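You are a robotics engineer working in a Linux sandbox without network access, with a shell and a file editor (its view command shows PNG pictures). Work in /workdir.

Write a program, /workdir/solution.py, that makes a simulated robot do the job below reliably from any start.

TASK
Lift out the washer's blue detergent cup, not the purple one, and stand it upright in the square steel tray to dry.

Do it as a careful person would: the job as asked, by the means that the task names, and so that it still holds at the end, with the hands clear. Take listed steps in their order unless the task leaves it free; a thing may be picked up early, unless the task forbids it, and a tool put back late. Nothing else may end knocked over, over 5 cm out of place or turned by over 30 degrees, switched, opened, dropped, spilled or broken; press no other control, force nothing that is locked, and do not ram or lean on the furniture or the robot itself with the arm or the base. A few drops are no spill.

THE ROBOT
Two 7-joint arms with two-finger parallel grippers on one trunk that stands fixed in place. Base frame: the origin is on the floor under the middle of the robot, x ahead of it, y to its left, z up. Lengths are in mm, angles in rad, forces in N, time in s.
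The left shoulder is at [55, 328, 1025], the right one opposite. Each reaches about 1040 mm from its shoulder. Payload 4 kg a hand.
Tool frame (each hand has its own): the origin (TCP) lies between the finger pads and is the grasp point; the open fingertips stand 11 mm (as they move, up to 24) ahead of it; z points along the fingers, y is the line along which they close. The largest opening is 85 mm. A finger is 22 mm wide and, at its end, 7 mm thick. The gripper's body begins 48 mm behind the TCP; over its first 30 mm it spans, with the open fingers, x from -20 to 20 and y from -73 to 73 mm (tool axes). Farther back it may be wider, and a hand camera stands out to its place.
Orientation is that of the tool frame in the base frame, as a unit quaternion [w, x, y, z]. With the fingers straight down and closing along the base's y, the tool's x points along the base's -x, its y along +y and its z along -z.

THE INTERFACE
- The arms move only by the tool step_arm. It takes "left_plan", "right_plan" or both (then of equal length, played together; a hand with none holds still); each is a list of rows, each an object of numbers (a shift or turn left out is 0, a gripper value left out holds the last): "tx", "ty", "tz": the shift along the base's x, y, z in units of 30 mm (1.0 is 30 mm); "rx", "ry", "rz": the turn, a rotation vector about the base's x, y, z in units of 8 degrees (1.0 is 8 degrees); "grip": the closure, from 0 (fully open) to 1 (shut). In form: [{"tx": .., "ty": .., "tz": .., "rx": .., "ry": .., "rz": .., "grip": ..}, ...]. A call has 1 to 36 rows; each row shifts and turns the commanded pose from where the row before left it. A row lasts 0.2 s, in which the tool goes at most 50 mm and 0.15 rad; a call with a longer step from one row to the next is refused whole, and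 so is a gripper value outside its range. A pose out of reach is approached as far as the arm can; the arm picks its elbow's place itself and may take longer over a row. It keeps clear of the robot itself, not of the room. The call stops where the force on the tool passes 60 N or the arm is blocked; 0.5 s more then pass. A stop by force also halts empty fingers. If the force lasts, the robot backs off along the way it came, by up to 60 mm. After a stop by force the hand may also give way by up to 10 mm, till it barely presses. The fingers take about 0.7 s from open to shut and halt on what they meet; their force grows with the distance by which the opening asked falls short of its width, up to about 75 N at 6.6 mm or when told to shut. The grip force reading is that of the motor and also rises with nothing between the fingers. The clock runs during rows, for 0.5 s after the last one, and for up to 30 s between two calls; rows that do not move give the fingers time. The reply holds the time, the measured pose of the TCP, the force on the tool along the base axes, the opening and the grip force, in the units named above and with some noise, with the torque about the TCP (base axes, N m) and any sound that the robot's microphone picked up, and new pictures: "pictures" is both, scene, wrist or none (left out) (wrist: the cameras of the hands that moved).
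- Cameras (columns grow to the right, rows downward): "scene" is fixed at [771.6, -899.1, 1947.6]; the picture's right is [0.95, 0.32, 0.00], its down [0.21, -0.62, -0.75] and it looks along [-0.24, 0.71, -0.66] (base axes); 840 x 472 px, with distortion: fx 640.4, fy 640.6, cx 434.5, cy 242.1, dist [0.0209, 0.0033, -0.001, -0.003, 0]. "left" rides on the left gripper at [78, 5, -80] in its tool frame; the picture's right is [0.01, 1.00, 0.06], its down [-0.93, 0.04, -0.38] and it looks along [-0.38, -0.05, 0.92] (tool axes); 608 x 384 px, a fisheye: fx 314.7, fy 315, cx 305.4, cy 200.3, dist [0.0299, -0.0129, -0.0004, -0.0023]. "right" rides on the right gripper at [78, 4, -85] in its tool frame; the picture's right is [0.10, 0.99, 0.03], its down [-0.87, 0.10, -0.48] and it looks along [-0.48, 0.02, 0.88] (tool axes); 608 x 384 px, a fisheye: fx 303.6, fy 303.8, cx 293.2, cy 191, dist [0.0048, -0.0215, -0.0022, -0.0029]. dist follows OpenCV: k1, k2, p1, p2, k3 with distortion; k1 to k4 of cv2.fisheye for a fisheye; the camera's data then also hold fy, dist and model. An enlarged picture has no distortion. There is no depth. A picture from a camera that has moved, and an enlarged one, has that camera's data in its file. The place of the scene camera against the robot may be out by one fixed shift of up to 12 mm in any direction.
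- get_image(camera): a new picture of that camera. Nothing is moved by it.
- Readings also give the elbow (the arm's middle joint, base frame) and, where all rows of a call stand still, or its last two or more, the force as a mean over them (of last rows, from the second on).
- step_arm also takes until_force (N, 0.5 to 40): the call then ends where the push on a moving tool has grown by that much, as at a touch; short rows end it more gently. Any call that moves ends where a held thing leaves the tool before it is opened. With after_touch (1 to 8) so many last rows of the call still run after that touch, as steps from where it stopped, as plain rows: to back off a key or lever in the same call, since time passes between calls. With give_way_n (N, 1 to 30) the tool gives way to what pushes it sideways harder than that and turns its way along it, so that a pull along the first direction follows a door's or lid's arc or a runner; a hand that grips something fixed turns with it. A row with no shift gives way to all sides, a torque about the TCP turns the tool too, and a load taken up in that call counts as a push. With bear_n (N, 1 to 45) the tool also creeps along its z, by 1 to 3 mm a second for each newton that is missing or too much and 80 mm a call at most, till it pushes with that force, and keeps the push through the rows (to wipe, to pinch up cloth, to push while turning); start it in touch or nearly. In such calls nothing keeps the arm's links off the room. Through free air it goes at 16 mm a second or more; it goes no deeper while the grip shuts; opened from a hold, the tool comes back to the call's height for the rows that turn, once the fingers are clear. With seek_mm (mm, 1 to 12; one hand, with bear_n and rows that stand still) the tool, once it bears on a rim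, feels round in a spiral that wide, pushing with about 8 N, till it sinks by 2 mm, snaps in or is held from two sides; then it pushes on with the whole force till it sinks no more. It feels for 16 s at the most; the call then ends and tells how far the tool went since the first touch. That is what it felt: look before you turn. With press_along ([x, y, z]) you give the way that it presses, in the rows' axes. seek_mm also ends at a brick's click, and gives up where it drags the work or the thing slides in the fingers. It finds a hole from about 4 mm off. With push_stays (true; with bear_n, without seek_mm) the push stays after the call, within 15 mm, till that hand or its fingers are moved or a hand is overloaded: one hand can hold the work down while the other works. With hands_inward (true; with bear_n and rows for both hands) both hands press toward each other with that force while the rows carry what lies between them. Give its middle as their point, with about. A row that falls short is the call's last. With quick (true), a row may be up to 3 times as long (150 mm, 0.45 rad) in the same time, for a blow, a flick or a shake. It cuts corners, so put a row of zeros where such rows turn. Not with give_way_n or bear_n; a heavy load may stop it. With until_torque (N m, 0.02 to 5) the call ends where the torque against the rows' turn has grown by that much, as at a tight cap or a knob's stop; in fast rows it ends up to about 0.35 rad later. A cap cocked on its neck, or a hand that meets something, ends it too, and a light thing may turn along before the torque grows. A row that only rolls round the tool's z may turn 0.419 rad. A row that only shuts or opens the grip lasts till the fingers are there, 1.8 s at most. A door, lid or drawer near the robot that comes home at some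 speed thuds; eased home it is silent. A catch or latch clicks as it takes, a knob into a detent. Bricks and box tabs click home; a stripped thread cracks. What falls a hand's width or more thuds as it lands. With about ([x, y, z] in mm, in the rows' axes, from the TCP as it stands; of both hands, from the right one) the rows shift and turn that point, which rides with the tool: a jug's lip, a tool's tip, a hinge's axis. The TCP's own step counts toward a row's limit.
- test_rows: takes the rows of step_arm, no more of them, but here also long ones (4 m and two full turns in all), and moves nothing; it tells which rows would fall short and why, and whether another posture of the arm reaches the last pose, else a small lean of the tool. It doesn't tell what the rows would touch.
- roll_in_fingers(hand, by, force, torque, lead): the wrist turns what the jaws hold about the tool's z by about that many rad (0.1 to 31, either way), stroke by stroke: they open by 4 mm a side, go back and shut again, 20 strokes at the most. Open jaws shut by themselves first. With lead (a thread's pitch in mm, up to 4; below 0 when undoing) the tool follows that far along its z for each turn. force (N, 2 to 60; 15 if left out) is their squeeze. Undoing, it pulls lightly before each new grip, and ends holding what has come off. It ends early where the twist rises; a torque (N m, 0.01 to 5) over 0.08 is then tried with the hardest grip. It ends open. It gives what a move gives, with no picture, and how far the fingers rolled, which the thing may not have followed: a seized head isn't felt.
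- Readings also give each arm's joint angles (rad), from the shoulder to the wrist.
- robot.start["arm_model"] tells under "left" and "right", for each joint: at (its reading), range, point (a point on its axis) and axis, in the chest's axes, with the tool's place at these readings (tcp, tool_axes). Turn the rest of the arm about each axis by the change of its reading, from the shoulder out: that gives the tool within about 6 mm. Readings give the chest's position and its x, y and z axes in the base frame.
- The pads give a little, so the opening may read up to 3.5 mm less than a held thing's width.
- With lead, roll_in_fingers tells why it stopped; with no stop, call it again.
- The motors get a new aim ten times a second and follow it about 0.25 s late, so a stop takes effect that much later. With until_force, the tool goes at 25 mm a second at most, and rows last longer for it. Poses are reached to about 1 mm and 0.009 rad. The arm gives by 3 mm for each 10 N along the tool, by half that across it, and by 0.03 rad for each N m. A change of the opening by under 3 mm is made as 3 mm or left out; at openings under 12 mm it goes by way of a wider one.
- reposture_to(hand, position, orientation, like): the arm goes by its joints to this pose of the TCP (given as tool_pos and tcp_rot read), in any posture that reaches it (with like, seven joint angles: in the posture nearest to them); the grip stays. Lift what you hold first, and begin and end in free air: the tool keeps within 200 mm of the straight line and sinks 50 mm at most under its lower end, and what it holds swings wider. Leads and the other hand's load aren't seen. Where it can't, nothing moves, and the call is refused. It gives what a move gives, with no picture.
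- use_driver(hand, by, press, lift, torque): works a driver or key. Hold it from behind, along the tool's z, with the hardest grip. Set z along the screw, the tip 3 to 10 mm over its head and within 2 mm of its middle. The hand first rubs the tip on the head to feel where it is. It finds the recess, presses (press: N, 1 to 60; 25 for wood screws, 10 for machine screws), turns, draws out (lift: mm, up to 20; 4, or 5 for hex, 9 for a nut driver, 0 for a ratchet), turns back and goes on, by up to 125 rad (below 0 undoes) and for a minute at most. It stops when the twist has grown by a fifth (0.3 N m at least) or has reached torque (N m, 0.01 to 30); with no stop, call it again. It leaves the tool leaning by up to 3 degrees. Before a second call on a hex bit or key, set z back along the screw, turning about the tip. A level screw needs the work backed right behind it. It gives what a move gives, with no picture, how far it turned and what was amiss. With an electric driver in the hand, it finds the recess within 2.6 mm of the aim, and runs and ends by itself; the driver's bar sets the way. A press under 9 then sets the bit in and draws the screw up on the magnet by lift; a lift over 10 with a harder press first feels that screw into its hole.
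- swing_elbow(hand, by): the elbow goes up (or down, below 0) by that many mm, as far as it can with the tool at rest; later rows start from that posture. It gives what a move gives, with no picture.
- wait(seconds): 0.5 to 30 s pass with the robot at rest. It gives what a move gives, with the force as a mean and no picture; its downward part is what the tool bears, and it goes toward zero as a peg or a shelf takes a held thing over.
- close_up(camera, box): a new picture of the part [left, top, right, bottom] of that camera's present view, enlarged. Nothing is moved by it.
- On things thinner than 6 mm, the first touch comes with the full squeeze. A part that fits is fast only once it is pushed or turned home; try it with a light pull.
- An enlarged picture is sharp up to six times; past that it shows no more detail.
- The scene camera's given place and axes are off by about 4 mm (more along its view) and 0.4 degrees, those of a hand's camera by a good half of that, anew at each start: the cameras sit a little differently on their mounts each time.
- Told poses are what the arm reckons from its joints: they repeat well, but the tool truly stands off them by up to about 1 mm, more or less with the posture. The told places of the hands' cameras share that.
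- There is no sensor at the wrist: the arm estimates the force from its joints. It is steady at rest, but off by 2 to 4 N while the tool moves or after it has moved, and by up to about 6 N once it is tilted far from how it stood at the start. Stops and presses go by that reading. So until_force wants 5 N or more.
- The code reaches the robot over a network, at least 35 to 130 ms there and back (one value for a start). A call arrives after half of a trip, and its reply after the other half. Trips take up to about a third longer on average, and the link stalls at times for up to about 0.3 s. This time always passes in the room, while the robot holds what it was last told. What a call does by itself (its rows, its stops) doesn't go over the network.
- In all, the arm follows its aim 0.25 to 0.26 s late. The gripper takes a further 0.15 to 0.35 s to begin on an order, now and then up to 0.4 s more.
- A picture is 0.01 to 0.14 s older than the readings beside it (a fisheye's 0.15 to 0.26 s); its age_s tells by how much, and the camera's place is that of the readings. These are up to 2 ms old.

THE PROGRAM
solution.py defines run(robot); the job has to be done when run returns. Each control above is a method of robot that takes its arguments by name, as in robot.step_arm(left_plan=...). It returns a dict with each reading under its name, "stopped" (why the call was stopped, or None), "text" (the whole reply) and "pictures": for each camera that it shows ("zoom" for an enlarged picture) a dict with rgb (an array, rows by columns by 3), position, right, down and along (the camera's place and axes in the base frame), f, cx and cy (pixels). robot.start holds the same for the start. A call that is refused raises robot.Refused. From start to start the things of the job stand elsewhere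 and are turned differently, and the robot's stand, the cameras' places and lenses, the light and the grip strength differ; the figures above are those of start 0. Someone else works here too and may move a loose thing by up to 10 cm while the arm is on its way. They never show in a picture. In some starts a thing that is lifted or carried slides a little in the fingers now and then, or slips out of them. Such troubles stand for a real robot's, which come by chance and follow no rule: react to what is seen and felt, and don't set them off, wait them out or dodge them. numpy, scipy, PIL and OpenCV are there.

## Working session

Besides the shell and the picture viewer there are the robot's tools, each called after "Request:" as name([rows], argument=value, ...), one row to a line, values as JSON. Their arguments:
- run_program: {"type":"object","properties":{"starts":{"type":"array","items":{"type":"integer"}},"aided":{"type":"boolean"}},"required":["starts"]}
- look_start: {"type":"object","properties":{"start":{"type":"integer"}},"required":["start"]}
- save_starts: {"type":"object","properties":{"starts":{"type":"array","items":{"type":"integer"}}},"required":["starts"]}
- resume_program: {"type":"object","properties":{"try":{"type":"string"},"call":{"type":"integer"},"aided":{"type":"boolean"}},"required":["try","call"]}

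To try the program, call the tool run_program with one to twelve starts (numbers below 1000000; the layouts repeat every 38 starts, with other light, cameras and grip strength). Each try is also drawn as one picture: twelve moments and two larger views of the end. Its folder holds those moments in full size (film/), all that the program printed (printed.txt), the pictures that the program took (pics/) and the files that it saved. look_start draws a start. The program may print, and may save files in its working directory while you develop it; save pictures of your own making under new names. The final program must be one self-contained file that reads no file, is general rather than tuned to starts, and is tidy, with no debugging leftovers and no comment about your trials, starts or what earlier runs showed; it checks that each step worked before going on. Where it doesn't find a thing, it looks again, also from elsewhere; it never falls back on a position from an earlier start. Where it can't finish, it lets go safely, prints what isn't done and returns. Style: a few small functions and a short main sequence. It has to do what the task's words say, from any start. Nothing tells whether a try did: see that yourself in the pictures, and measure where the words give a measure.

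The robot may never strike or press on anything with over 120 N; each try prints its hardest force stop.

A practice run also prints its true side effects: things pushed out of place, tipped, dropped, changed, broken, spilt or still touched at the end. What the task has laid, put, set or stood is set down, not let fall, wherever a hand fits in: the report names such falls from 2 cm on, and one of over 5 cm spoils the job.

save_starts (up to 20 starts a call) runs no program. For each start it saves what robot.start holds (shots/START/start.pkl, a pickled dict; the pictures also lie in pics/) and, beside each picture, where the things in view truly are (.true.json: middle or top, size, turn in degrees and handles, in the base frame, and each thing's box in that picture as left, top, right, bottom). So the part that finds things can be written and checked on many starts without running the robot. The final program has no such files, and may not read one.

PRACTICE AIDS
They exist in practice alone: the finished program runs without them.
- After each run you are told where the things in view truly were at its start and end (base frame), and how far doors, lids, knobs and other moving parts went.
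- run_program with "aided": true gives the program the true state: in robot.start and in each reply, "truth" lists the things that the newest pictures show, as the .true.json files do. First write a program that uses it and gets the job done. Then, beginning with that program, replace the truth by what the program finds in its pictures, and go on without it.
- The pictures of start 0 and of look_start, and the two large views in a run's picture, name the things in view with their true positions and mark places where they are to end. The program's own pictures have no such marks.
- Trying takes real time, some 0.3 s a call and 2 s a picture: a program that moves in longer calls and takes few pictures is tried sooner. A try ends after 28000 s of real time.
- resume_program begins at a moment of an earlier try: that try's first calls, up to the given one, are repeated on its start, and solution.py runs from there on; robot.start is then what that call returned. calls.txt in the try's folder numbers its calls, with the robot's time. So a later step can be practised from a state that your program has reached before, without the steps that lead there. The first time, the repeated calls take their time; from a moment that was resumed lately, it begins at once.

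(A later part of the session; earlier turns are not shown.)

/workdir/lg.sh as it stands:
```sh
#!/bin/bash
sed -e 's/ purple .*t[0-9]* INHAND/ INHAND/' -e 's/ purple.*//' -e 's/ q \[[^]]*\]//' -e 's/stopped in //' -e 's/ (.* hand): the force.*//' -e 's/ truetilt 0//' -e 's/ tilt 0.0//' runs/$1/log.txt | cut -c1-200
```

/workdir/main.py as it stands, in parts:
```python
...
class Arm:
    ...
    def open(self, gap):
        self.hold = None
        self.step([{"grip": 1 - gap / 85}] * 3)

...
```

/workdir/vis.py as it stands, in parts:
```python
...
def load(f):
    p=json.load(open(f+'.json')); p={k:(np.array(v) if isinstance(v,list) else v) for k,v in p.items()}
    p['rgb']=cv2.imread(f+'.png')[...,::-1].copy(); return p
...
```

Request:
run_program(starts=[87,29,57,42,23,5], aided=true)

```text
start 87: the program ran to its end; ended at 104 s after 56 calls; force stops 0; side effects: none; picture: runs/018_start87/film.png
truly, at the start (base frame, mm): detergent cup middle [665.0, -398.0, 1240.0], turned -177.0 degrees; steel tray middle [613.0, -649.0, 1338.0], turned -57.0 degrees; washer power button middle [549.0, -511.0, 1227.0], slid to -0.0 (shut 0.0, open 2.0); washer program dial middle [222.0, -521.0, 1256.0], turned to 0.0 degrees (shut 0.0, open 280.0); washer door middle [444.0, -521.0, 891.0], turned to 0.0 degrees (shut 0.0, open 105.0); washer dispenser drawer middle [664.0, -368.0, 1240.0], slid to 195.7 (shut 0.0, open 215.0); softener cup middle [670.0, -500.0, 1240.0], turned -177.0 degrees
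truly, at the end (base frame, mm): detergent cup middle [615.0, -647.0, 1352.0], turned 150.0 degrees; steel tray middle [612.0, -647.0, 1338.0], turned -57.0 degrees; washer power button middle [549.0, -511.0, 1227.0], slid to -0.0 (shut 0.0, open 2.0); washer program dial middle [222.0, -521.0, 1256.0], turned to 0.0 degrees (shut 0.0, open 280.0); softener cup middle [670.0, -499.0, 1240.0], turned -177.0 degrees; washer dispenser drawer middle [664.0, -368.0, 1240.0], slid to 195.7 (shut 0.0, open 215.0)
truly, parts that move: washer power button slides from 0 (shut) to 2 (open) mm: -0 at the start, -0 to -0 on the way, -0 at the end; washer program dial turns from 0 (shut) to 280 (open) degrees: 0 at the start, 0 to 0 on the way, 0 at the end; washer door turns from 0 (shut) to 105 (open) degrees: 0 at the start, 0 to 0 on the way, 0 at the end; washer dispenser drawer slides from 0 (shut) to 215 (open) mm: 195.7 at the start, 195.7 to 195.7 on the way, 195.7 at the end; washer temperature button slides from 0 (shut) to 2 (open) mm: -0 at the start, -0 to -0 on the way, -0 at the end
pitch 30 crowding 0.9 touch 0.4 -0.0 False True
Trying again: stopped in row 4 (right hand): the held thing left the tool; the commanded pose is now the measured one
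pitch 30 crowding 0.0 touch -0.1 0.1 False True
set down 20.2 True
done

start 29: the program ran to its end; ended at 217 s after 110 calls; force stops 0; side effects: washer soap cup tipped; detergent cup was let fall 4 cm into its place; picture: runs/018_start29/film.png
truly, at the start (base frame, mm): detergent cup middle [765.0, 260.0, 1235.0], turned -128.0 degrees; steel tray middle [865.0, -32.0, 1333.0], turned -134.0 degrees; dryer water drawer middle [471.0, -388.0, 1235.0], slid to 0.0 (shut 0.0, open 215.0); washer program dial middle [570.0, -156.0, 1251.0], turned to 0.0 degrees (shut 0.0, open 280.0); dryer door middle [284.0, -529.0, 886.0], turned to 0.0 degrees (shut 0.0, open 105.0); washer dispenser drawer middle [742.0, 279.0, 1235.0], slid to 197.8 (shut 0.0, open 215.0)
truly, at the end (base frame, mm): detergent cup middle [776.0, 267.0, 1252.0], turned -128.0 degrees; steel tray middle [865.0, -32.0, 1333.0], turned -134.0 degrees; washer dispenser drawer middle [739.0, 280.0, 1235.0], slid to 200.7 (shut 0.0, open 215.0); washer power button middle [776.0, 97.0, 1222.0], slid to -0.0 (shut 0.0, open 2.0); softener cup middle [842.0, 199.0, 1235.0], turned -128.0 degrees; washer signal button middle [693.0, -7.0, 1222.0], slid to -0.0 (shut 0.0, open 2.0); washer program dial middle [570.0, -156.0, 1251.0], turned to 0.0 degrees (shut 0.0, open 280.0)
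truly, parts that move: dryer water drawer slides from 0 (shut) to 215 (open) mm: 0 at the start, 0 to 0 on the way, 0 at the end; washer program dial turns from 0 (shut) to 280 (open) degrees: 0 at the start, 0 to 0 on the way, 0 at the end; dryer door turns from 0 (shut) to 105 (open) degrees: 0 at the start, 0 to 0 on the way, 0 at the end; washer dispenser drawer slides from 0 (shut) to 215 (open) mm: 197.8 at the start, 197.8 to 200.7 on the way, 200.7 at the end; washer temperature button slides from 0 (shut) to 2 (open) mm: -0 at the start, -0 to -0 on the way, -0 at the end; washer power button slides from 0 (shut) to 2 (open) mm: -0 at the start, -0 to -0 on the way, -0 at the end; washer door turns from 0 (shut) to 105 (open) degrees: 0 at the start, 0 to 0 on the way, 0 at the end; washer signal button slides from 0 (shut) to 2 (open) mm: -0 at the start, -0 to -0 on the way, -0 at the end
pitch 19 crowding 0.4 touch -0.6 -3.0 False True
practice drop 79 15
Trying again: practice
pitch 21 crowding 0.0 touch 21.1 31.1 True True
Trying again: the fingers did not get down over the cup's wall
pitch 21 crowding 0.0 touch 22.5 31.2 True True
Trying again: the fingers did not get down over the cup's wall
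Trying again: the two views of the cup disagree
pitch 20 crowding 0.0 touch 18.8 26.3 True True
Trying again: the fingers did not get down over the cup's wall
pitch 19 crowding 0.0 touch 21.6 30.3 True True
Trying again: the fingers did not get down over the cup's wall
CRASH Traceback (most recent call last):
<run_path>.Setback: no try succeeded

start 57: the program ran to its end; ended at 179 s after 82 calls; force stops 0; side effects: washer soap cup tipped; washer soap cup was dropped, not set down; detergent cup was let fall 6 cm into its place; picture: runs/018_start57/film.png
truly, at the start (base frame, mm): detergent cup middle [543.0, 118.0, 1240.0], turned -94.0 degrees; steel tray middle [775.0, -126.0, 1337.0], turned -122.0 degrees; washer dispenser drawer middle [513.0, 106.0, 1240.0], slid to 201.5 (shut 0.0, open 215.0); softener cup middle [645.0, 111.0, 1240.0], turned -94.0 degrees; light switch middle [603.0, 653.0, 1184.0], turned to 25.0 degrees (shut -25.0, open 25.0); washer door middle [644.0, -131.0, 891.0], turned to 0.0 degrees (shut 0.0, open 105.0); exhaust fan switch middle [649.0, 650.0, 1176.0], turned to -25.0 degrees (shut -25.0, open 25.0)
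truly, at the end (base frame, mm): detergent cup middle [549.0, 113.0, 1257.0], turned -94.0 degrees; steel tray middle [775.0, -126.0, 1337.0], turned -122.0 degrees; washer dispenser drawer middle [510.0, 106.0, 1240.0], slid to 204.1 (shut 0.0, open 215.0); softener cup middle [643.0, 112.0, 1240.0], turned -94.0 degrees; washer temperature button middle [643.0, -72.0, 1227.0], slid to -0.0 (shut 0.0, open 2.0); washer spin speed button middle [639.0, -115.0, 1227.0], slid to -0.0 (shut 0.0, open 2.0); light switch middle [603.0, 653.0, 1184.0], turned to 25.0 degrees (shut -25.0, open 25.0); exhaust fan switch middle [649.0, 650.0, 1176.0], turned to -25.0 degrees (shut -25.0, open 25.0)
truly, parts that move: washer dispenser drawer slides from 0 (shut) to 215 (open) mm: 201.5 at the start, 201.5 to 204.1 on the way, 204.1 at the end; light switch turns from -25 (shut) to 25 (open) degrees: 25 at the start, 25 to 25 on the way, 25 at the end; washer door turns from 0 (shut) to 105 (open) degrees: 0 at the start, 0 to 0 on the way, 0 at the end; exhaust fan switch turns from -25 (shut) to 25 (open) degrees: -25 at the start, -25 to -25 on the way, -25 at the end; washer start button slides from 0 (shut) to 2 (open) mm: -0 at the start, -0 to -0 on the way, -0 at the end; washer signal button slides from 0 (shut) to 2 (open) mm: -0 at the start, -0 to -0 on the way, -0 at the end; washer spin speed button slides from 0 (shut) to 2 (open) mm: -0 at the start, -0 to -0 on the way, -0 at the end; washer program dial turns from 0 (shut) to 280 (open) degrees: 0 at the start, 0 to 0 on the way, 0 at the end
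pitch 30 crowding 0.4 touch -1.2 -1.4 False True
practice drop 83 7
Trying again: practice
Trying again: the cup does not stand where it was seen
pitch 30 crowding 0.0 touch 1.9 17.8 False True
Trying again: the fingers did not get down over the cup's wall
Trying again: the cup does not stand where it was seen
Trying again: the two views of the cup disagree
Trying again: the two views of the cup disagree
CRASH Traceback (most recent call last):
<run_path>.Setback: no try succeeded

start 42: the program ran to its end; ended at 190 s after 96 calls; force stops 0; side effects: washer soap cup tipped; washer soap cup was dropped, not set down; detergent cup was let fall 6 cm into its place; picture: runs/018_start42/film.png
truly, at the start (base frame, mm): detergent cup middle [744.0, 126.0, 1240.0], turned -137.0 degrees; steel tray middle [907.0, -323.0, 1337.0], turned -27.0 degrees; washer program dial middle [501.0, -274.0, 1256.0], turned to 0.0 degrees (shut 0.0, open 280.0); dryer water drawer middle [370.0, -489.0, 1240.0], slid to 0.0 (shut 0.0, open 215.0); washer start button middle [604.0, -184.0, 1227.0], slid to -0.0 (shut 0.0, open 2.0); washer signal button middle [645.0, -144.0, 1227.0], slid to -0.0 (shut 0.0, open 2.0); washer spin speed button middle [676.0, -114.0, 1227.0], slid to -0.0 (shut 0.0, open 2.0); washer temperature button middle [708.0, -85.0, 1227.0], slid to -0.0 (shut 0.0, open 2.0); washer door middle [669.0, -129.0, 891.0], turned to 0.0 degrees (shut 0.0, open 105.0); washer dispenser drawer middle [722.0, 144.0, 1240.0], slid to 215.0 (shut 0.0, open 215.0); washer power button middle [742.0, -53.0, 1227.0], slid to -0.0 (shut 0.0, open 2.0)
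truly, at the end (base frame, mm): detergent cup middle [746.0, 112.0, 1257.0], turned -136.0 degrees; steel tray middle [907.0, -323.0, 1337.0], turned -27.0 degrees; washer dispenser drawer middle [722.0, 144.0, 1240.0], slid to 215.0 (shut 0.0, open 215.0); washer temperature button middle [708.0, -85.0, 1227.0], slid to -0.0 (shut 0.0, open 2.0); washer power button middle [742.0, -53.0, 1227.0], slid to -0.0 (shut 0.0, open 2.0); washer spin speed button middle [676.0, -114.0, 1227.0], slid to -0.0 (shut 0.0, open 2.0); washer signal button middle [645.0, -144.0, 1227.0], slid to -0.0 (shut 0.0, open 2.0); softener cup middle [814.0, 48.0, 1240.0], turned -136.0 degrees; washer start button middle [604.0, -184.0, 1227.0], slid to -0.0 (shut 0.0, open 2.0); washer program dial middle [501.0, -274.0, 1256.0], turned to 0.0 degrees (shut 0.0, open 280.0)
truly, parts that move: washer program dial turns from 0 (shut) to 280 (open) degrees: 0 at the start, 0 to 0 on the way, 0 at the end; dryer water drawer slides from 0 (shut) to 215 (open) mm: 0 at the start, 0 to 0 on the way, 0 at the end; washer start button slides from 0 (shut) to 2 (open) mm: -0 at the start, -0 to -0 on the way, -0 at the end; washer signal button slides from 0 (shut) to 2 (open) mm: -0 at the start, -0 to -0 on the way, -0 at the end; washer spin speed button slides from 0 (shut) to 2 (open) mm: -0 at the start, -0 to -0 on the way, -0 at the end; washer temperature button slides from 0 (shut) to 2 (open) mm: -0 at the start, -0 to -0 on the way, -0 at the end; washer door turns from 0 (shut) to 105 (open) degrees: 0 at the start, 0 to 0 on the way, 0 at the end; washer dispenser drawer slides from 0 (shut) to 215 (open) mm: 215 at the start, 215 to 215 on the way, 215 at the end
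pitch 24 crowding 0.0 touch 0.2 -1.6 False True
practice drop 80 14
Trying again: practice
pitch 24 crowding 0.0 touch 14.2 26.9 True True
Trying again: the fingers did not get down over the cup's wall
pitch 24 crowding 0.0 touch 14.7 25.2 True True
Trying again: the fingers did not get down over the cup's wall
pitch 24 crowding 0.0 touch 17.0 28.1 True True
Trying again: the fingers did not get down over the cup's wall
Trying again: the two views of the cup disagree
Trying again: the two views of the cup disagree
CRASH Traceback (most recent call last):
<run_path>.Setback: no try succeeded

start 23: the program ran to its end; ended at 104 s after 57 calls; force stops 0; side effects: none; picture: runs/018_start23/film.png
truly, at the start (base frame, mm): detergent cup middle [470.0, 584.0, 1237.0], turned -91.0 degrees; steel tray middle [773.0, 484.0, 1335.0], turned -24.0 degrees; washer dispenser drawer middle [440.0, 584.0, 1238.0], slid to 196.8 (shut 0.0, open 215.0); dryer door middle [566.0, -335.0, 888.0], turned to 0.0 degrees (shut 0.0, open 105.0); washer door middle [580.0, 356.0, 888.0], turned to 0.0 degrees (shut 0.0, open 105.0); softener cup middle [572.0, 583.0, 1237.0], turned -91.0 degrees
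truly, at the end (base frame, mm): detergent cup middle [775.0, 483.0, 1349.0], turned -168.0 degrees; steel tray middle [773.0, 484.0, 1335.0], turned -24.0 degrees; washer dispenser drawer middle [440.0, 584.0, 1238.0], slid to 196.8 (shut 0.0, open 215.0); dryer door middle [566.0, -335.0, 888.0], turned to 0.0 degrees (shut 0.0, open 105.0); softener cup middle [571.0, 583.0, 1237.0], turned -91.0 degrees; dryer water drawer middle [629.0, -110.0, 1238.0], slid to 0.0 (shut 0.0, open 215.0)
truly, parts that move: washer dispenser drawer slides from 0 (shut) to 215 (open) mm: 196.8 at the start, 196.8 to 196.8 on the way, 196.8 at the end; dryer door turns from 0 (shut) to 105 (open) degrees: 0 at the start, 0 to 0 on the way, 0 at the end; washer door turns from 0 (shut) to 105 (open) degrees: 0 at the start, 0 to 0 on the way, 0 at the end; dryer temperature button slides from 0 (shut) to 2 (open) mm: -0 at the start, -0 to -0 on the way, -0 at the end; dryer power button slides from 0 (shut) to 2 (open) mm: -0 at the start, -0 to -0 on the way, -0 at the end; washer program dial turns from 0 (shut) to 280 (open) degrees: 0 at the start, 0 to 0 on the way, 0 at the end; dryer water drawer slides from 0 (shut) to 215 (open) mm: 0 at the start, 0 to 0 on the way, 0 at the end; washer power button slides from 0 (shut) to 2 (open) mm: -0 at the start, -0 to -0 on the way, -0 at the end
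pitch 30 crowding 0.6 touch 0.8 0.8 False True
Trying again: stopped in row 6 (left hand): the held thing left the tool; the commanded pose is now the measured one
pitch 30 crowding 1.4 touch 1.2 0.2 False True
set down 6.5 True
done

start 5: the program ran to its end; ended at 107 s after 59 calls; force stops 0; side effects: none; picture: runs/018_start5/film.png
truly, at the start (base frame, mm): detergent cup middle [776.0, 225.0, 1238.0], turned -126.0 degrees; steel tray middle [838.0, -325.0, 1336.0], turned 59.0 degrees; washer program dial middle [580.0, -188.0, 1254.0], turned to 0.0 degrees (shut 0.0, open 280.0); dryer water drawer middle [474.0, -416.0, 1239.0], slid to 0.0 (shut 0.0, open 215.0); washer signal button middle [709.0, -42.0, 1225.0], slid to -0.0 (shut 0.0, open 2.0); washer spin speed button middle [736.0, -9.0, 1225.0], slid to -0.0 (shut 0.0, open 2.0); washer temperature button middle [764.0, 24.0, 1225.0], slid to -0.0 (shut 0.0, open 2.0); washer door middle [731.0, -25.0, 889.0], turned to 0.0 degrees (shut 0.0, open 105.0); washer dispenser drawer middle [757.0, 249.0, 1239.0], slid to 209.7 (shut 0.0, open 215.0); washer power button middle [795.0, 59.0, 1225.0], slid to -0.0 (shut 0.0, open 2.0)
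truly, at the end (base frame, mm): detergent cup middle [839.0, -326.0, 1350.0], turned -179.0 degrees; steel tray middle [838.0, -325.0, 1336.0], turned 59.0 degrees; dryer water drawer middle [474.0, -416.0, 1239.0], slid to 0.0 (shut 0.0, open 215.0); washer program dial middle [580.0, -188.0, 1254.0], turned to 0.0 degrees (shut 0.0, open 280.0); washer start button middle [673.0, -86.0, 1225.0], slid to -0.0 (shut 0.0, open 2.0); washer dispenser drawer middle [756.0, 250.0, 1239.0], slid to 210.4 (shut 0.0, open 215.0); washer signal button middle [709.0, -42.0, 1225.0], slid to -0.0 (shut 0.0, open 2.0)
truly, parts that move: washer program dial turns from 0 (shut) to 280 (open) degrees: 0 at the start, 0 to 0 on the way, 0 at the end; dryer water drawer slides from 0 (shut) to 215 (open) mm: 0 at the start, 0 to 0 on the way, 0 at the end; washer signal button slides from 0 (shut) to 2 (open) mm: -0 at the start, -0 to -0 on the way, -0 at the end; washer spin speed button slides from 0 (shut) to 2 (open) mm: -0 at the start, -0 to -0 on the way, -0 at the end; washer temperature button slides from 0 (shut) to 2 (open) mm: -0 at the start, -0 to -0 on the way, -0 at the end; washer door turns from 0 (shut) to 105 (open) degrees: 0 at the start, 0 to 0 on the way, 0 at the end; washer dispenser drawer slides from 0 (shut) to 215 (open) mm: 209.7 at the start, 209.7 to 210.4 on the way, 210.4 at the end; washer power button slides from 0 (shut) to 2 (open) mm: -0 at the start, -0 to -0 on the way, -0 at the end
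pitch 19 crowding 0.0 touch 0.5 4.0 False True
practice drop 56 4
Trying again: practice
pitch 18 crowding 4.3 touch -1.9 -2.9 False True
set down 4.4 True
done
```

```bash
cd /workdir && ./lg.sh 018_start29 | sed -n 18,95p
```

```text
    fit steel 1 [ 851.2  -26.  1373.2] yaw 47.1 score 0.35 err [-10.9  10.4  17.7] yaw 1.1
12 move/look t 23.2 [ 669.4  119.9 1469. ] h52 p19 gap 85.3 F [-0.5 -1.3  2.3] 
13 PIC look/look_closely cup [ 765.  260. 1235.] y-128 t0 tray [ 865.  -32. 1333.] y-134 t0
    fit deter 1 [ 768.4  262.7 1265.2] yaw 52.2 score 0.58 err [ 4.2 -1.  -2.8] yaw 0.2
    fit deter 1 [ 767.5  261.6 1267.1] yaw 52.1 score 0.56 err [ 2.8 -1.  -0.9] yaw 0.1
    fit deter 1 [ 723.8  250.3 1291.6] yaw 138.0 score 0.23 err [-32.8  26.7  23.6] yaw 86.0
14 move/look t 25.4 [ 731.3  183.5 1333. ] h52 p24 gap 85.3 F [ 0.8 -0.7  2.4] 
15 PIC look/look_closely cup [ 765.  260. 1235.] y-128 t0 tray [ 865.  -32. 1333.] y-134 t0
    fit deter 2 [ 765.4  260.6 1271.1] yaw 52.1 score 0.54 err [0.7 0.1 3.1] yaw 0.1
    fit softe 2 [ 845.2  197.8 1270.9] yaw 50.9 score 0.41 err [0.8 0.3 2.9] yaw -1.1
16 open/straddle t 28.0 [ 731.6  183.5 1330.5] h52 p24 gap 12.7 F [-0.4  0.3  1.3] 
17 move/straddle t 29.4 [ 789.6  226.4 1299.4] h52 p15 gap 12.7 F [ 1.  -0.3  2. ] 
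18 feel/straddle t 31.9 [ 791.9  224.8 1281. ] h52 p17 gap 12.5 F [0.1 0.  3.2] 
19 move/straddle t 32.9 [ 786.9  228.5 1282.9] h52 p17 gap 12.5 F [ 1.8 -1.4  1. ] 
20 feel/straddle t 34.9 [ 786.3  228.6 1273.4] h52 p19 gap 12.7 F [1.2 0.  3.1] STOP row 7
pitch 19 crowding 0.4 touch -0.6 -3.0 False True
21 move/straddle t 35.7 [ 787.1  229.2 1273.9] h52 p19 gap 12.5 F [ 1.1 -0.2  2.5] 
22 open/grip t 37.4 [ 786.7  229.2 1274.9] h52 p19 gap 3.9 F [ 0.6 -0.2  3.5] 
23 move/get_clear t 39.2 [ 798.5  218.8 1353.6] h52 p6 gap 3.9 F [-0.2 -0.2  0.1] 
practice drop 79 15
24 open/get_clear t 40.8 [ 798.5  219.4 1352.8] h52 p6 gap 14.0 F [-0.6 -1.4  3.7] 
Trying again: practice
25 move/get_clear t 42.5 [ 775.5  207.2 1407.8] h52 p5 gap 14.0 F [ 0.9 -0.6  1.6] 
26 move/get_clear t 44.0 [ 740.2  187.1 1462.8] h52 p4 gap 14.0 F [ 0.8 -1.   3.1] 
27 open/get_clear t 46.2 [ 739.9  186.8 1463.6] h52 p4 gap 85.3 F [0.5 0.1 2.1] 
28 move/look t 48.5 [ 593.1  115.5 1463. ] h40 p24 gap 85.3 F [-1.  -0.4  1.3] 
29 PIC look/find cup [ 778.  265. 1252.] y-128 t39 tray [ 865.  -32. 1333.] y-134 t0
    fit deter 1 [ 765.6  264.  1269. ] yaw 51.9 score 0.19 err [-10.2   7.2 -16. ] yaw -0.1 truetilt 39
    fit deter 1 [ 689.   235.  1379.3] yaw 52.6 score 0.15 err [-87.5  34.   94.3] yaw 0.6 truetilt 39
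    fit deter 1 [ 767.2  281.1 1271.7] yaw 53.1 tilt 40.6 score 0.46 err [ 7.3 -1.5 -5.4] yaw 1.1 truetilt 39
    fit deter 1 [ 785.6  292.3 1263.1] yaw 41.0 tilt 38.9 score 0.28 err [  4.9  25.7 -14.6] yaw -11.0 truetilt 39
    fit deter 1 [ 801.7  312.8 1239.4] yaw 47.9 tilt 32.1 score 0.26 err [ 43.5   4.8 -40.5] yaw -4.1 truetilt 39
    fit deter 1 [ 802.9  307.2 1222.1] yaw 45.2 tilt 19.9 score 0.25 err [ 35.5  12.7 -60.9] yaw -6.8 truetilt 39
    fit deter 1 [ 780.3  272.9 1279.9] yaw 19.5 tilt 40.9 score 0.23 err [ 7.4 26.2  3. ] yaw -32.5 truetilt 39
    fit deter 1 [ 636.4  189.7 1426.5] yaw 42.1 tilt 37.6 score 0.25 err [-170.6   18.1  148.4] yaw -9.9 truetilt 39
30 move/look t 53.5 [ 648.7  181.1 1464.4] h41 p18 gap 85.3 F [-0.4 -0.2  0.8] 
31 PIC look/find cup [ 778.  265. 1252.] y-128 t39 tray [ 865.  -32. 1333.] y-134 t0
    fit deter 1 [ 767.3  266.3 1272. ] yaw 50.7 score 0.17 err [ -7.2   8.  -13. ] yaw -1.3 truetilt 39
    fit deter 1 [ 712.4  260.7 1377.8] yaw 52.4 score 0.17 err [-52.3  39.9  92.8] yaw 0.4 truetilt 39
    fit deter 1 [ 765.3  279.2 1279.3] yaw 52.3 tilt 39.8 score 0.47 err [ 4.8 -1.4  1.9] yaw 0.3 truetilt 39
    fit deter 1 [ 791.3  299.1 1243.2] yaw 50.3 tilt 20.7 score 0.30 err [ 32.7   5.3 -39.7] yaw -1.7 truetilt 39
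    fit deter 1 [ 779.   283.7 1270.7] yaw 42.6 tilt 30.9 score 0.27 err [ 0.5 24.8 -9.6] yaw -9.4 truetilt 39
    fit deter 1 [ 794.   294.8 1230.6] yaw 44.2 tilt 21.4 score 0.28 err [ 19.6  12.  -52.1] yaw -7.8 truetilt 39
    fit deter 1 [ 791.4  285.4 1276.4] yaw 14.8 tilt 45.1 score 0.26 err [24.2 29.9  1.1] yaw -37.2 truetilt 39
    fit deter 1 [ 782.4  292.7 1280.8] yaw 52.1 tilt 21.9 score 0.27 err [22.1 30.3 -1.8] yaw 0.1 truetilt 39
32 move/look t 58.6 [ 664.6  142.2 1462.4] h52 p19 gap 85.3 F [0.1 0.4 2. ] 
33 PIC look/look_closely cup [ 778.  265. 1252.] y-128 t39 tray [ 865.  -32. 1333.] y-134 t0
    fit deter 1 [ 755.3  278.  1264.9] yaw 48.3 score 0.18 err [ -3.6  25.9 -20.1] yaw -3.7 truetilt 39
    fit deter 1 [ 749.5  273.1 1280.5] yaw 49.1 score 0.18 err [-11.1  27.5  -4.5] yaw -2.9 truetilt 39
    fit deter 1 [ 744.6  268.8 1293.8] yaw 49.2 score 0.18 err [-17.5  28.8   8.8] yaw -2.8 truetilt 39
    fit deter 1 [ 761.6  276.1 1277.5] yaw 53.0 tilt 40.8 score 0.47 err [-1.7 -1.9  0.5] yaw 1.0 truetilt 39
    fit deter 1 [ 758.1  272.2 1284. ] yaw 53.1 tilt 41.3 score 0.42 err [-7.7 -1.6  7.2] yaw 1.1 truetilt 39
    fit deter 1 [ 729.7  247.5 1330.2] yaw 51.1 tilt 36.1 score 0.34 err [-49.9   9.2  51.5] yaw -0.9 truetilt 39
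    fit deter 1 [ 750.7  268.1 1293.4] yaw 51.8 tilt 35.5 score 0.34 err [-16.6   4.5  14.6] yaw -0.2 truetilt 39
    fit deter 1 [ 756.9  275.6 1281.3] yaw 51.8 tilt 32.8 score 0.27 err [-5.5  5.3  1.6] yaw -0.2 truetilt 39
    fit deter 1 [ 731.5  247.6 1301.2] yaw 47.3 tilt 39.7 score 0.26 err [-56.8  11.   23.8] yaw -4.7 truetilt 39
34 move/look t 65.8 [ 721.5  198.6 1355.5] h52 p22 gap 85.3 F [-0.7 -1.1  1. ] 
35 PIC look/look_closely cup [ 778.  265. 1252.] y-128 t39 tray [ 865.  -32. 1333.] y-134 t0
    fit deter 2 [ 762.4  277.5 1276.3] yaw 52.2 tilt 39.9 score 0.42 err [-0.2 -1.2 -1. ] yaw 0.2 truetilt 39
    fit softe 2 [ 810.8  191.3 1340.9] yaw 48.1 score 0.06 err [-25.   22.7  72.9] yaw -3.9
36 open/straddle t 68.1 [ 722.   198.1 1355.7] h52 p22 gap 12.5 F [-0.2 -0.6  1.4] 
37 move/straddle t 71.2 [ 764.7  258.7 1330.4] h41 p15 gap 12.5 F [ 0.  -2.5  5.7] 
38 feel/straddle t 72.6 [ 764.3  257.9 1329.8] h41 p15 gap 12.5 F [-1.2 -2.4  2.4] STOP row 4
39 move/straddle t 73.7 [ 761.8  262.2 1330.3] h41 p14 gap 12.5 F [ 2.6 -3.9  5.6] 
40 feel/straddle t 74.9 [ 761.1  261.6 1330.1] h40 p15 gap 12.5 F [ 0.5 -3.3  2.3] STOP row 3
pitch 21 crowding 0.0 touch 21.1 31.1 True True
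Trying again: the fingers did not get down over the cup's wall
41 move/get_clear t 77.4 [ 761.6  260.9 1387.3] h49 p5 gap 12.5 F [ 1.2 -0.7  0.7] 
42 move/get_clear t 79.5 [ 747.2  249.9 1423.1] h51 p3 gap 12.5 F [-0.4 -0.2 -0.5] 
43 move/get_clear t 81.0 [ 724.7  231.3 1462.8] h51 p3 gap 12.5 F [-0.4 -0.3  3. ] 
44 open/get_clear t 83.2 [ 724.6  231.3 1462.8] h51 p2 gap 85.3 F [ 1.  -0.8  2.6] 
45 move/look t 85.6 [ 594.2  144.6 1461.9] h42 p24 gap 85.3 F [ 0.4 -0.9  1. ] 
46 PIC look/find cup [ 778.  265. 1252.] y-128 t39 tray [ 865.  -32. 1333.] y-134 t0
    fit deter 1 [ 763.9  259.7 1269.2] yaw 51.5 score 0.18 err [-14.1   5.4 -15.8] yaw -0.5 truetilt 39
    fit deter 1 [ 690.6  243.  1378. ] yaw 53.2 score 0.15 err [-80.   41.6  93. ] yaw 1.2 truetilt 39
    fit deter 1 [ 770.   281.1 1266.5] yaw 53.1 tilt 41.7 score 0.43 err [ 10.   -3.9 -10.1] yaw 1.1 truetilt 39
    fit deter 1 [ 801.2  308.  1240.4] yaw 49.1 tilt 32.2 score 0.29 err [ 41.2  -0.2 -39.5] yaw -2.9 truetilt 39
    fit deter 1 [ 781.4  282.2 1268.6] yaw 38.4 tilt 34.2 score 0.26 err [  1.   23.9 -10.7] yaw -13.6 truetilt 39
```

View /workdir/runs/018_start29/film.png

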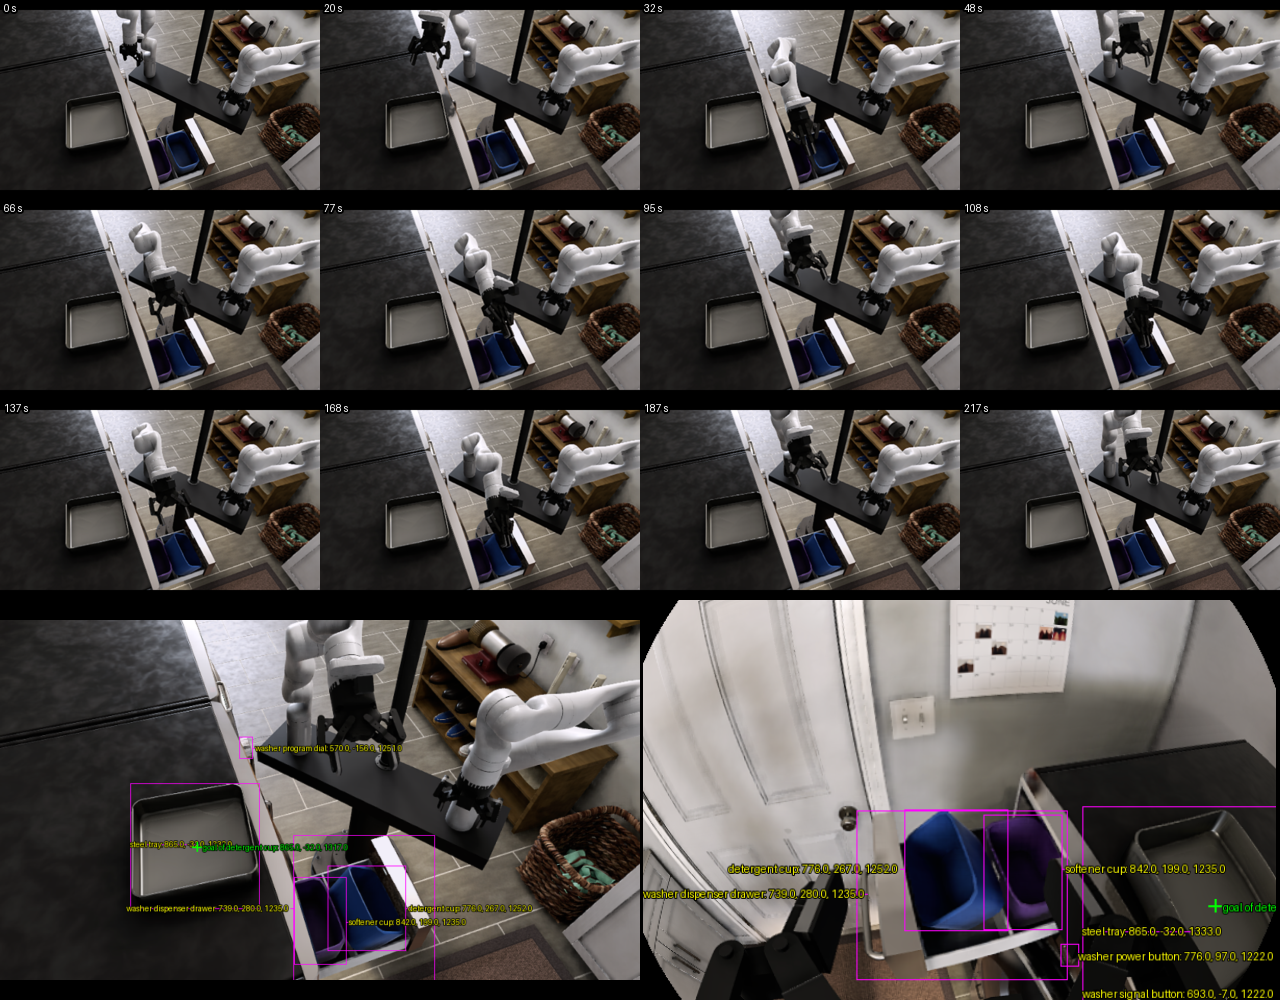

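```bash
cd /workdir && cat mont.py | head -30; cat > t4.py <<'E'
import pickle,sys,cv2,numpy as np
from mont import mont
from PIL import Image
D=pickle.load(open('runs/018_start29/data.pkl','rb'))
ims=[d['pic']['rgb'] for d in D if d['n'] in (15,35)]
D=pickle.load(open('runs/018_start57/data.pkl','rb'))
print([(d['n'],d['who']) for d in D])
im=np.vstack([cv2.resize(i,None,fx=1.8,fy=1.8) for i in ims])
Image.fromarray(im).save('v/lean1.png')
E
python3 t4.py; ls runs/018_start29/film
```

```text
import cv2,numpy as np,sys
def mont(ims,cols,labels=None,scale=1.0):
    h=max(i.shape[0] for i in ims); w=max(i.shape[1] for i in ims)
    rows=(len(ims)+cols-1)//cols
    M=np.zeros((rows*h,cols*w,3),np.uint8)
    for k,i in enumerate(ims):
        i=i.copy()
        if labels: cv2.putText(i,str(labels[k]),(5,25),0,0.8,(0,255,0),2)
        M[k//cols*h:k//cols*h+i.shape[0],k%cols*w:k%cols*w+i.shape[1]]=i
    if scale!=1: M=cv2.resize(M,None,fx=scale,fy=scale,interpolation=cv2.INTER_AREA)
    return M
if __name__=='__main__':
    for j in range(0,38,10):
        ss=list(range(j,min(38,j+10)))
        cv2.imwrite(f'v/m{j}.png',mont([cv2.imread(f'shots/{s}/pics/000_scene.png') for s in ss],3,ss,0.75))
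[(1, ['scene_close_up', 'spot_drawer']), (7, ['calibrate', 'get_ready']), (9, ['look', 'find']), (11, ['look', 'find']), (13, ['look', 'look_closely']), (15, ['look', 'look_closely']), (29, ['look', 'find']), (31, ['look', 'look_closely']), (35, ['look', 'find']), (37, ['look', 'find']), (39, ['look', 'look_closely']), (41, ['look', 'look_closely']), (52, ['look', 'find']), (54, ['look', 'look_closely']), (58, ['look', 'find']), (60, ['look', 'find']), (62, ['look', 'look_closely']), (64, ['look', 'look_closely']), (69, ['look', 'find']), (71, ['look', 'find']), (73, ['look', 'look_closely']), (75, ['look', 'look_closely']), (80, ['look', 'find']), (82, ['look', 'find'])]
00_0s.png
01_20s.png
02_32s.png
03_48s.png
04_66s.png
05_77s.png
06_95s.png
07_108s.png
08_137s.png
09_168s.png
10_187s.png
11_217s.png
```

View /workdir/v/lean1.png

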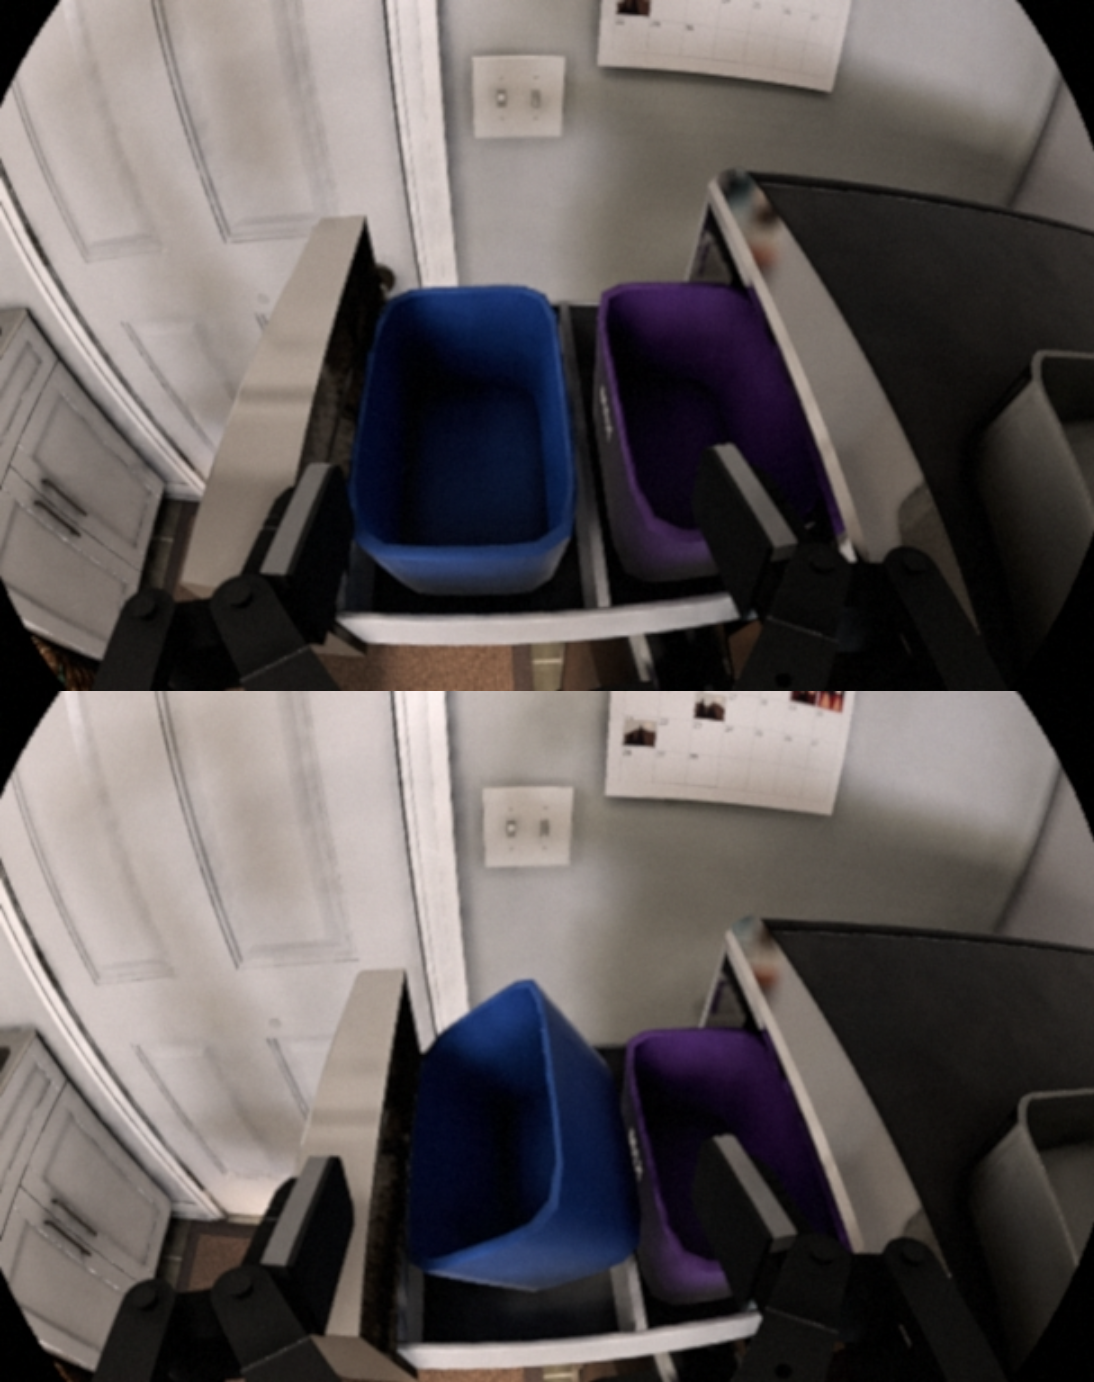

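```bash
cd /workdir && ./lg.sh 018_start87 | grep -v "  fit" | sed -n 18,70p; echo; ./lg.sh 018_start23 | grep -v "  fit" | sed -n 20,30p
```

```text
17 move/straddle t 38.1 [ 656.3 -439.4 1306.8] h3 p30 gap 12.2 F [-1.6 -1.2  2.3] 
18 feel/straddle t 40.5 [ 656.2 -439.1 1289.6] h3 p30 gap 12.2 F [ 0.2 -0.1  1.7] 
19 move/straddle t 41.5 [ 656.2 -434.6 1290.7] h3 p30 gap 12.2 F [ 0.5 -0.5  1.9] 
20 feel/straddle t 44.5 [ 656.6 -435.2 1275.3] h3 p30 gap 11.8 F [ 1.4 -0.7  2.7] STOP row 12
pitch 30 crowding 0.9 touch 0.4 -0.0 False True
21 move/straddle t 45.3 [ 656.6 -435.3 1276. ] h3 p30 gap 12.2 F [ 1.4 -0.8  2.3] 
22 open/grip t 46.9 [ 656.2 -434.9 1277.1] h4 p30 gap 4.2 F [ 1.5 -0.8  4.6] 
23 move/get_clear t 48.3 [ 657.6 -445.6 1324.9] h3 p30 gap 0.0 F [1.3 1.7 0.5] STOP row 4 (right hand): the held thing left the tool; the commanded pose is now the
Trying again: row 4 (right hand): the held thing left the tool; the commanded pose is now the measured one
24 move/get_clear t 49.7 [ 657.8 -446.2 1379.5] h3 p30 gap 0.0 F [-0.7  0.3  1.1] 
25 move/get_clear t 50.9 [ 657.  -445.3 1420.5] h3 p30 gap 0.0 F [-0.2  0.  -0.2] 
26 move/get_clear t 52.2 [ 658.2 -445.6 1470.5] h3 p30 gap 0.0 F [ 0.7 -1.6  1.8] 
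27 open/get_clear t 54.4 [ 658.1 -445.4 1470.7] h3 p30 gap 84.7 F [-0.2 -0.1  2.1] 
28 move/look t 56.8 [ 502.  -387.5 1469.5] h-7 p24 gap 84.7 F [1.4 0.7 3.2] 
29 PIC look/find cup [ 663. -396. 1240.] y-176 t0 tray [ 613. -649. 1338.] y-57 t0
30 move/look t 59.5 [ 527.1 -425.5 1469.8] h5 p24 gap 84.7 F [ 0.8 -0.1  2.5] 
31 PIC look/look_closely cup [ 663. -396. 1240.] y-176 t0 tray [ 613. -649. 1338.] y-57 t0
32 move/look t 61.8 [ 581.8 -423.3 1339.6] h5 p24 gap 84.7 F [2.1 1.4 2.1] 
33 PIC look/look_closely cup [ 663. -396. 1240.] y-176 t0 tray [ 613. -649. 1338.] y-57 t0
34 open/straddle t 64.5 [ 581.8 -423.2 1340.1] h5 p24 gap 12.5 F [2.2 1.4 1.9] 
35 move/straddle t 66.1 [ 656.2 -438.3 1306.8] h5 p30 gap 12.5 F [0.8 1.6 3.5] 
36 feel/straddle t 68.7 [ 656.2 -438.2 1288.6] h5 p30 gap 12.5 F [ 1.2 -0.8  2. ] 
37 move/straddle t 69.7 [ 655.7 -433.8 1289.5] h5 p30 gap 12.5 F [ 0.1 -1.2  1.4] 
38 feel/straddle t 72.3 [ 655.7 -435.4 1274.9] h5 p30 gap 12.5 F [0.9 0.6 2.2] STOP row 10
pitch 30 crowding 0.0 touch -0.1 0.1 False True
39 move/straddle t 73.1 [ 655.5 -435.1 1275.6] h5 p30 gap 12.5 F [1.  1.  0.9] 
40 open/grip t 74.9 [ 655.5 -435.3 1276.8] h5 p30 gap 4.2 F [1.4 1.2 3.3] 
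41 move/get_clear t 76.4 [ 655.5 -435.  1330.9] h5 p30 gap 4.2 F [0.6 1.2 0. ] 
42 move/get_clear t 77.7 [ 656.2 -435.7 1371.4] h5 p30 gap 4.2 F [1.7 0.1 0.9] 
43 move/get_clear t 79.9 [ 655.2 -435.7 1469.7] h5 p30 gap 3.0 F [ 0.4 -0.2  1. ] 
44 move/look t 82.5 [ 532.1 -492.  1470.2] h-30 p24 gap 2.7 F [-0.4  0.2 -0.3] 
45 PIC look/find cup [ 564. -466. 1426.] y150 t13 tray [ 613. -649. 1338.] y-57 t0 INHAND [-34.3 -38.4  31.5]
46 move/place t 85.7 [ 584.4 -677.4 1470.1] h-30 p30 gap 2.7 F [-0.4  0.5  1.3] 
47 move/place t 86.8 [ 585.1 -677.8 1448.7] h-30 p30 gap 2.7 F [ 0.4 -0.6  1.4] 
48 feel/set_down t 92.3 [ 584.  -677.1 1404.7] h-30 p30 gap 3.0 F [-0.5 -1.8  1.2] STOP row 25
set down 20.2 True
49 open/set_down t 93.9 [ 584.5 -678.  1404.8] h-30 p30 gap 16.0 F [-0.6 -0.9  0.1] 
50 move/get_clear t 95.5 [ 584.7 -677.8 1468.8] h-30 p30 gap 16.0 F [-0.2 -1.1  0.8] 
51 open/get_clear t 97.5 [ 584.2 -677.2 1469.3] h-30 p30 gap 85.1 F [-0.5 -0.5  1.4] 
52 move/look t 100.0 [ 469.6 -565.7 1470.4] h-30 p24 gap 85.1 F [-0.9  0.3  0.9] 
53 PIC look/find cup [ 615. -647. 1352.] y150 t0 tray [ 612. -647. 1338.] y-57 t0
54 move/look t 102.4 [ 483.3 -574.8 1469.1] h-30 p24 gap 85.1 F [ 0.   0.  -0.7] 
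55 PIC look/find cup [ 615. -647. 1352.] y150 t0 tray [ 612. -647. 1338.] y-57 t0
done
56 move/perch t 104.0 [ 449.5 -555.4 1490. ] h-30 p20 gap 85.1 F [ 0.3  1.  -0.3] 

19 move/straddle t 34.9 [ 506.3  572.2 1285.6] h90 p30 gap 12.9 F [3.2 0.2 0.9] 
20 feel/straddle t 37.5 [ 506.6  572.3 1270.6] h90 p30 gap 12.9 F [ 2.9 -1.4  3.2] STOP row 10
pitch 30 crowding 0.6 touch 0.8 0.8 False True
21 move/straddle t 38.3 [ 505.1  572.5 1271.4] h90 p30 gap 12.9 F [ 4.5 -2.   1.2] 
22 open/grip t 39.9 [ 505.7  572.7 1272.4] h90 p29 gap 3.9 F [2.  0.9 4.4] 
23 move/get_clear t 41.5 [ 520.   572.3 1348. ] h90 p29 gap 0.0 F [ 0.5  0.2 -0.8] STOP row 6 (left hand): the held thing left the tool; the commanded pose is now the 
Trying again: row 6 (left hand): the held thing left the tool; the commanded pose is now the measured one
24 move/get_clear t 42.9 [ 520.   572.  1402.9] h90 p29 gap 0.0 F [ 2.  -0.6 -2. ] 
25 move/get_clear t 44.0 [ 520.2  572.8 1443.4] h90 p28 gap 0.0 F [2.8 0.6 1. ] 
26 move/get_clear t 45.2 [ 520.3  572.  1465.5] h90 p23 gap 0.0 F [ 2.  -2.9 -0.3] 
27 open/get_clear t 47.4 [ 519.6  572.  1466.3] h90 p23 gap 85.1 F [ 0.9 -2.2  0.1] 
```

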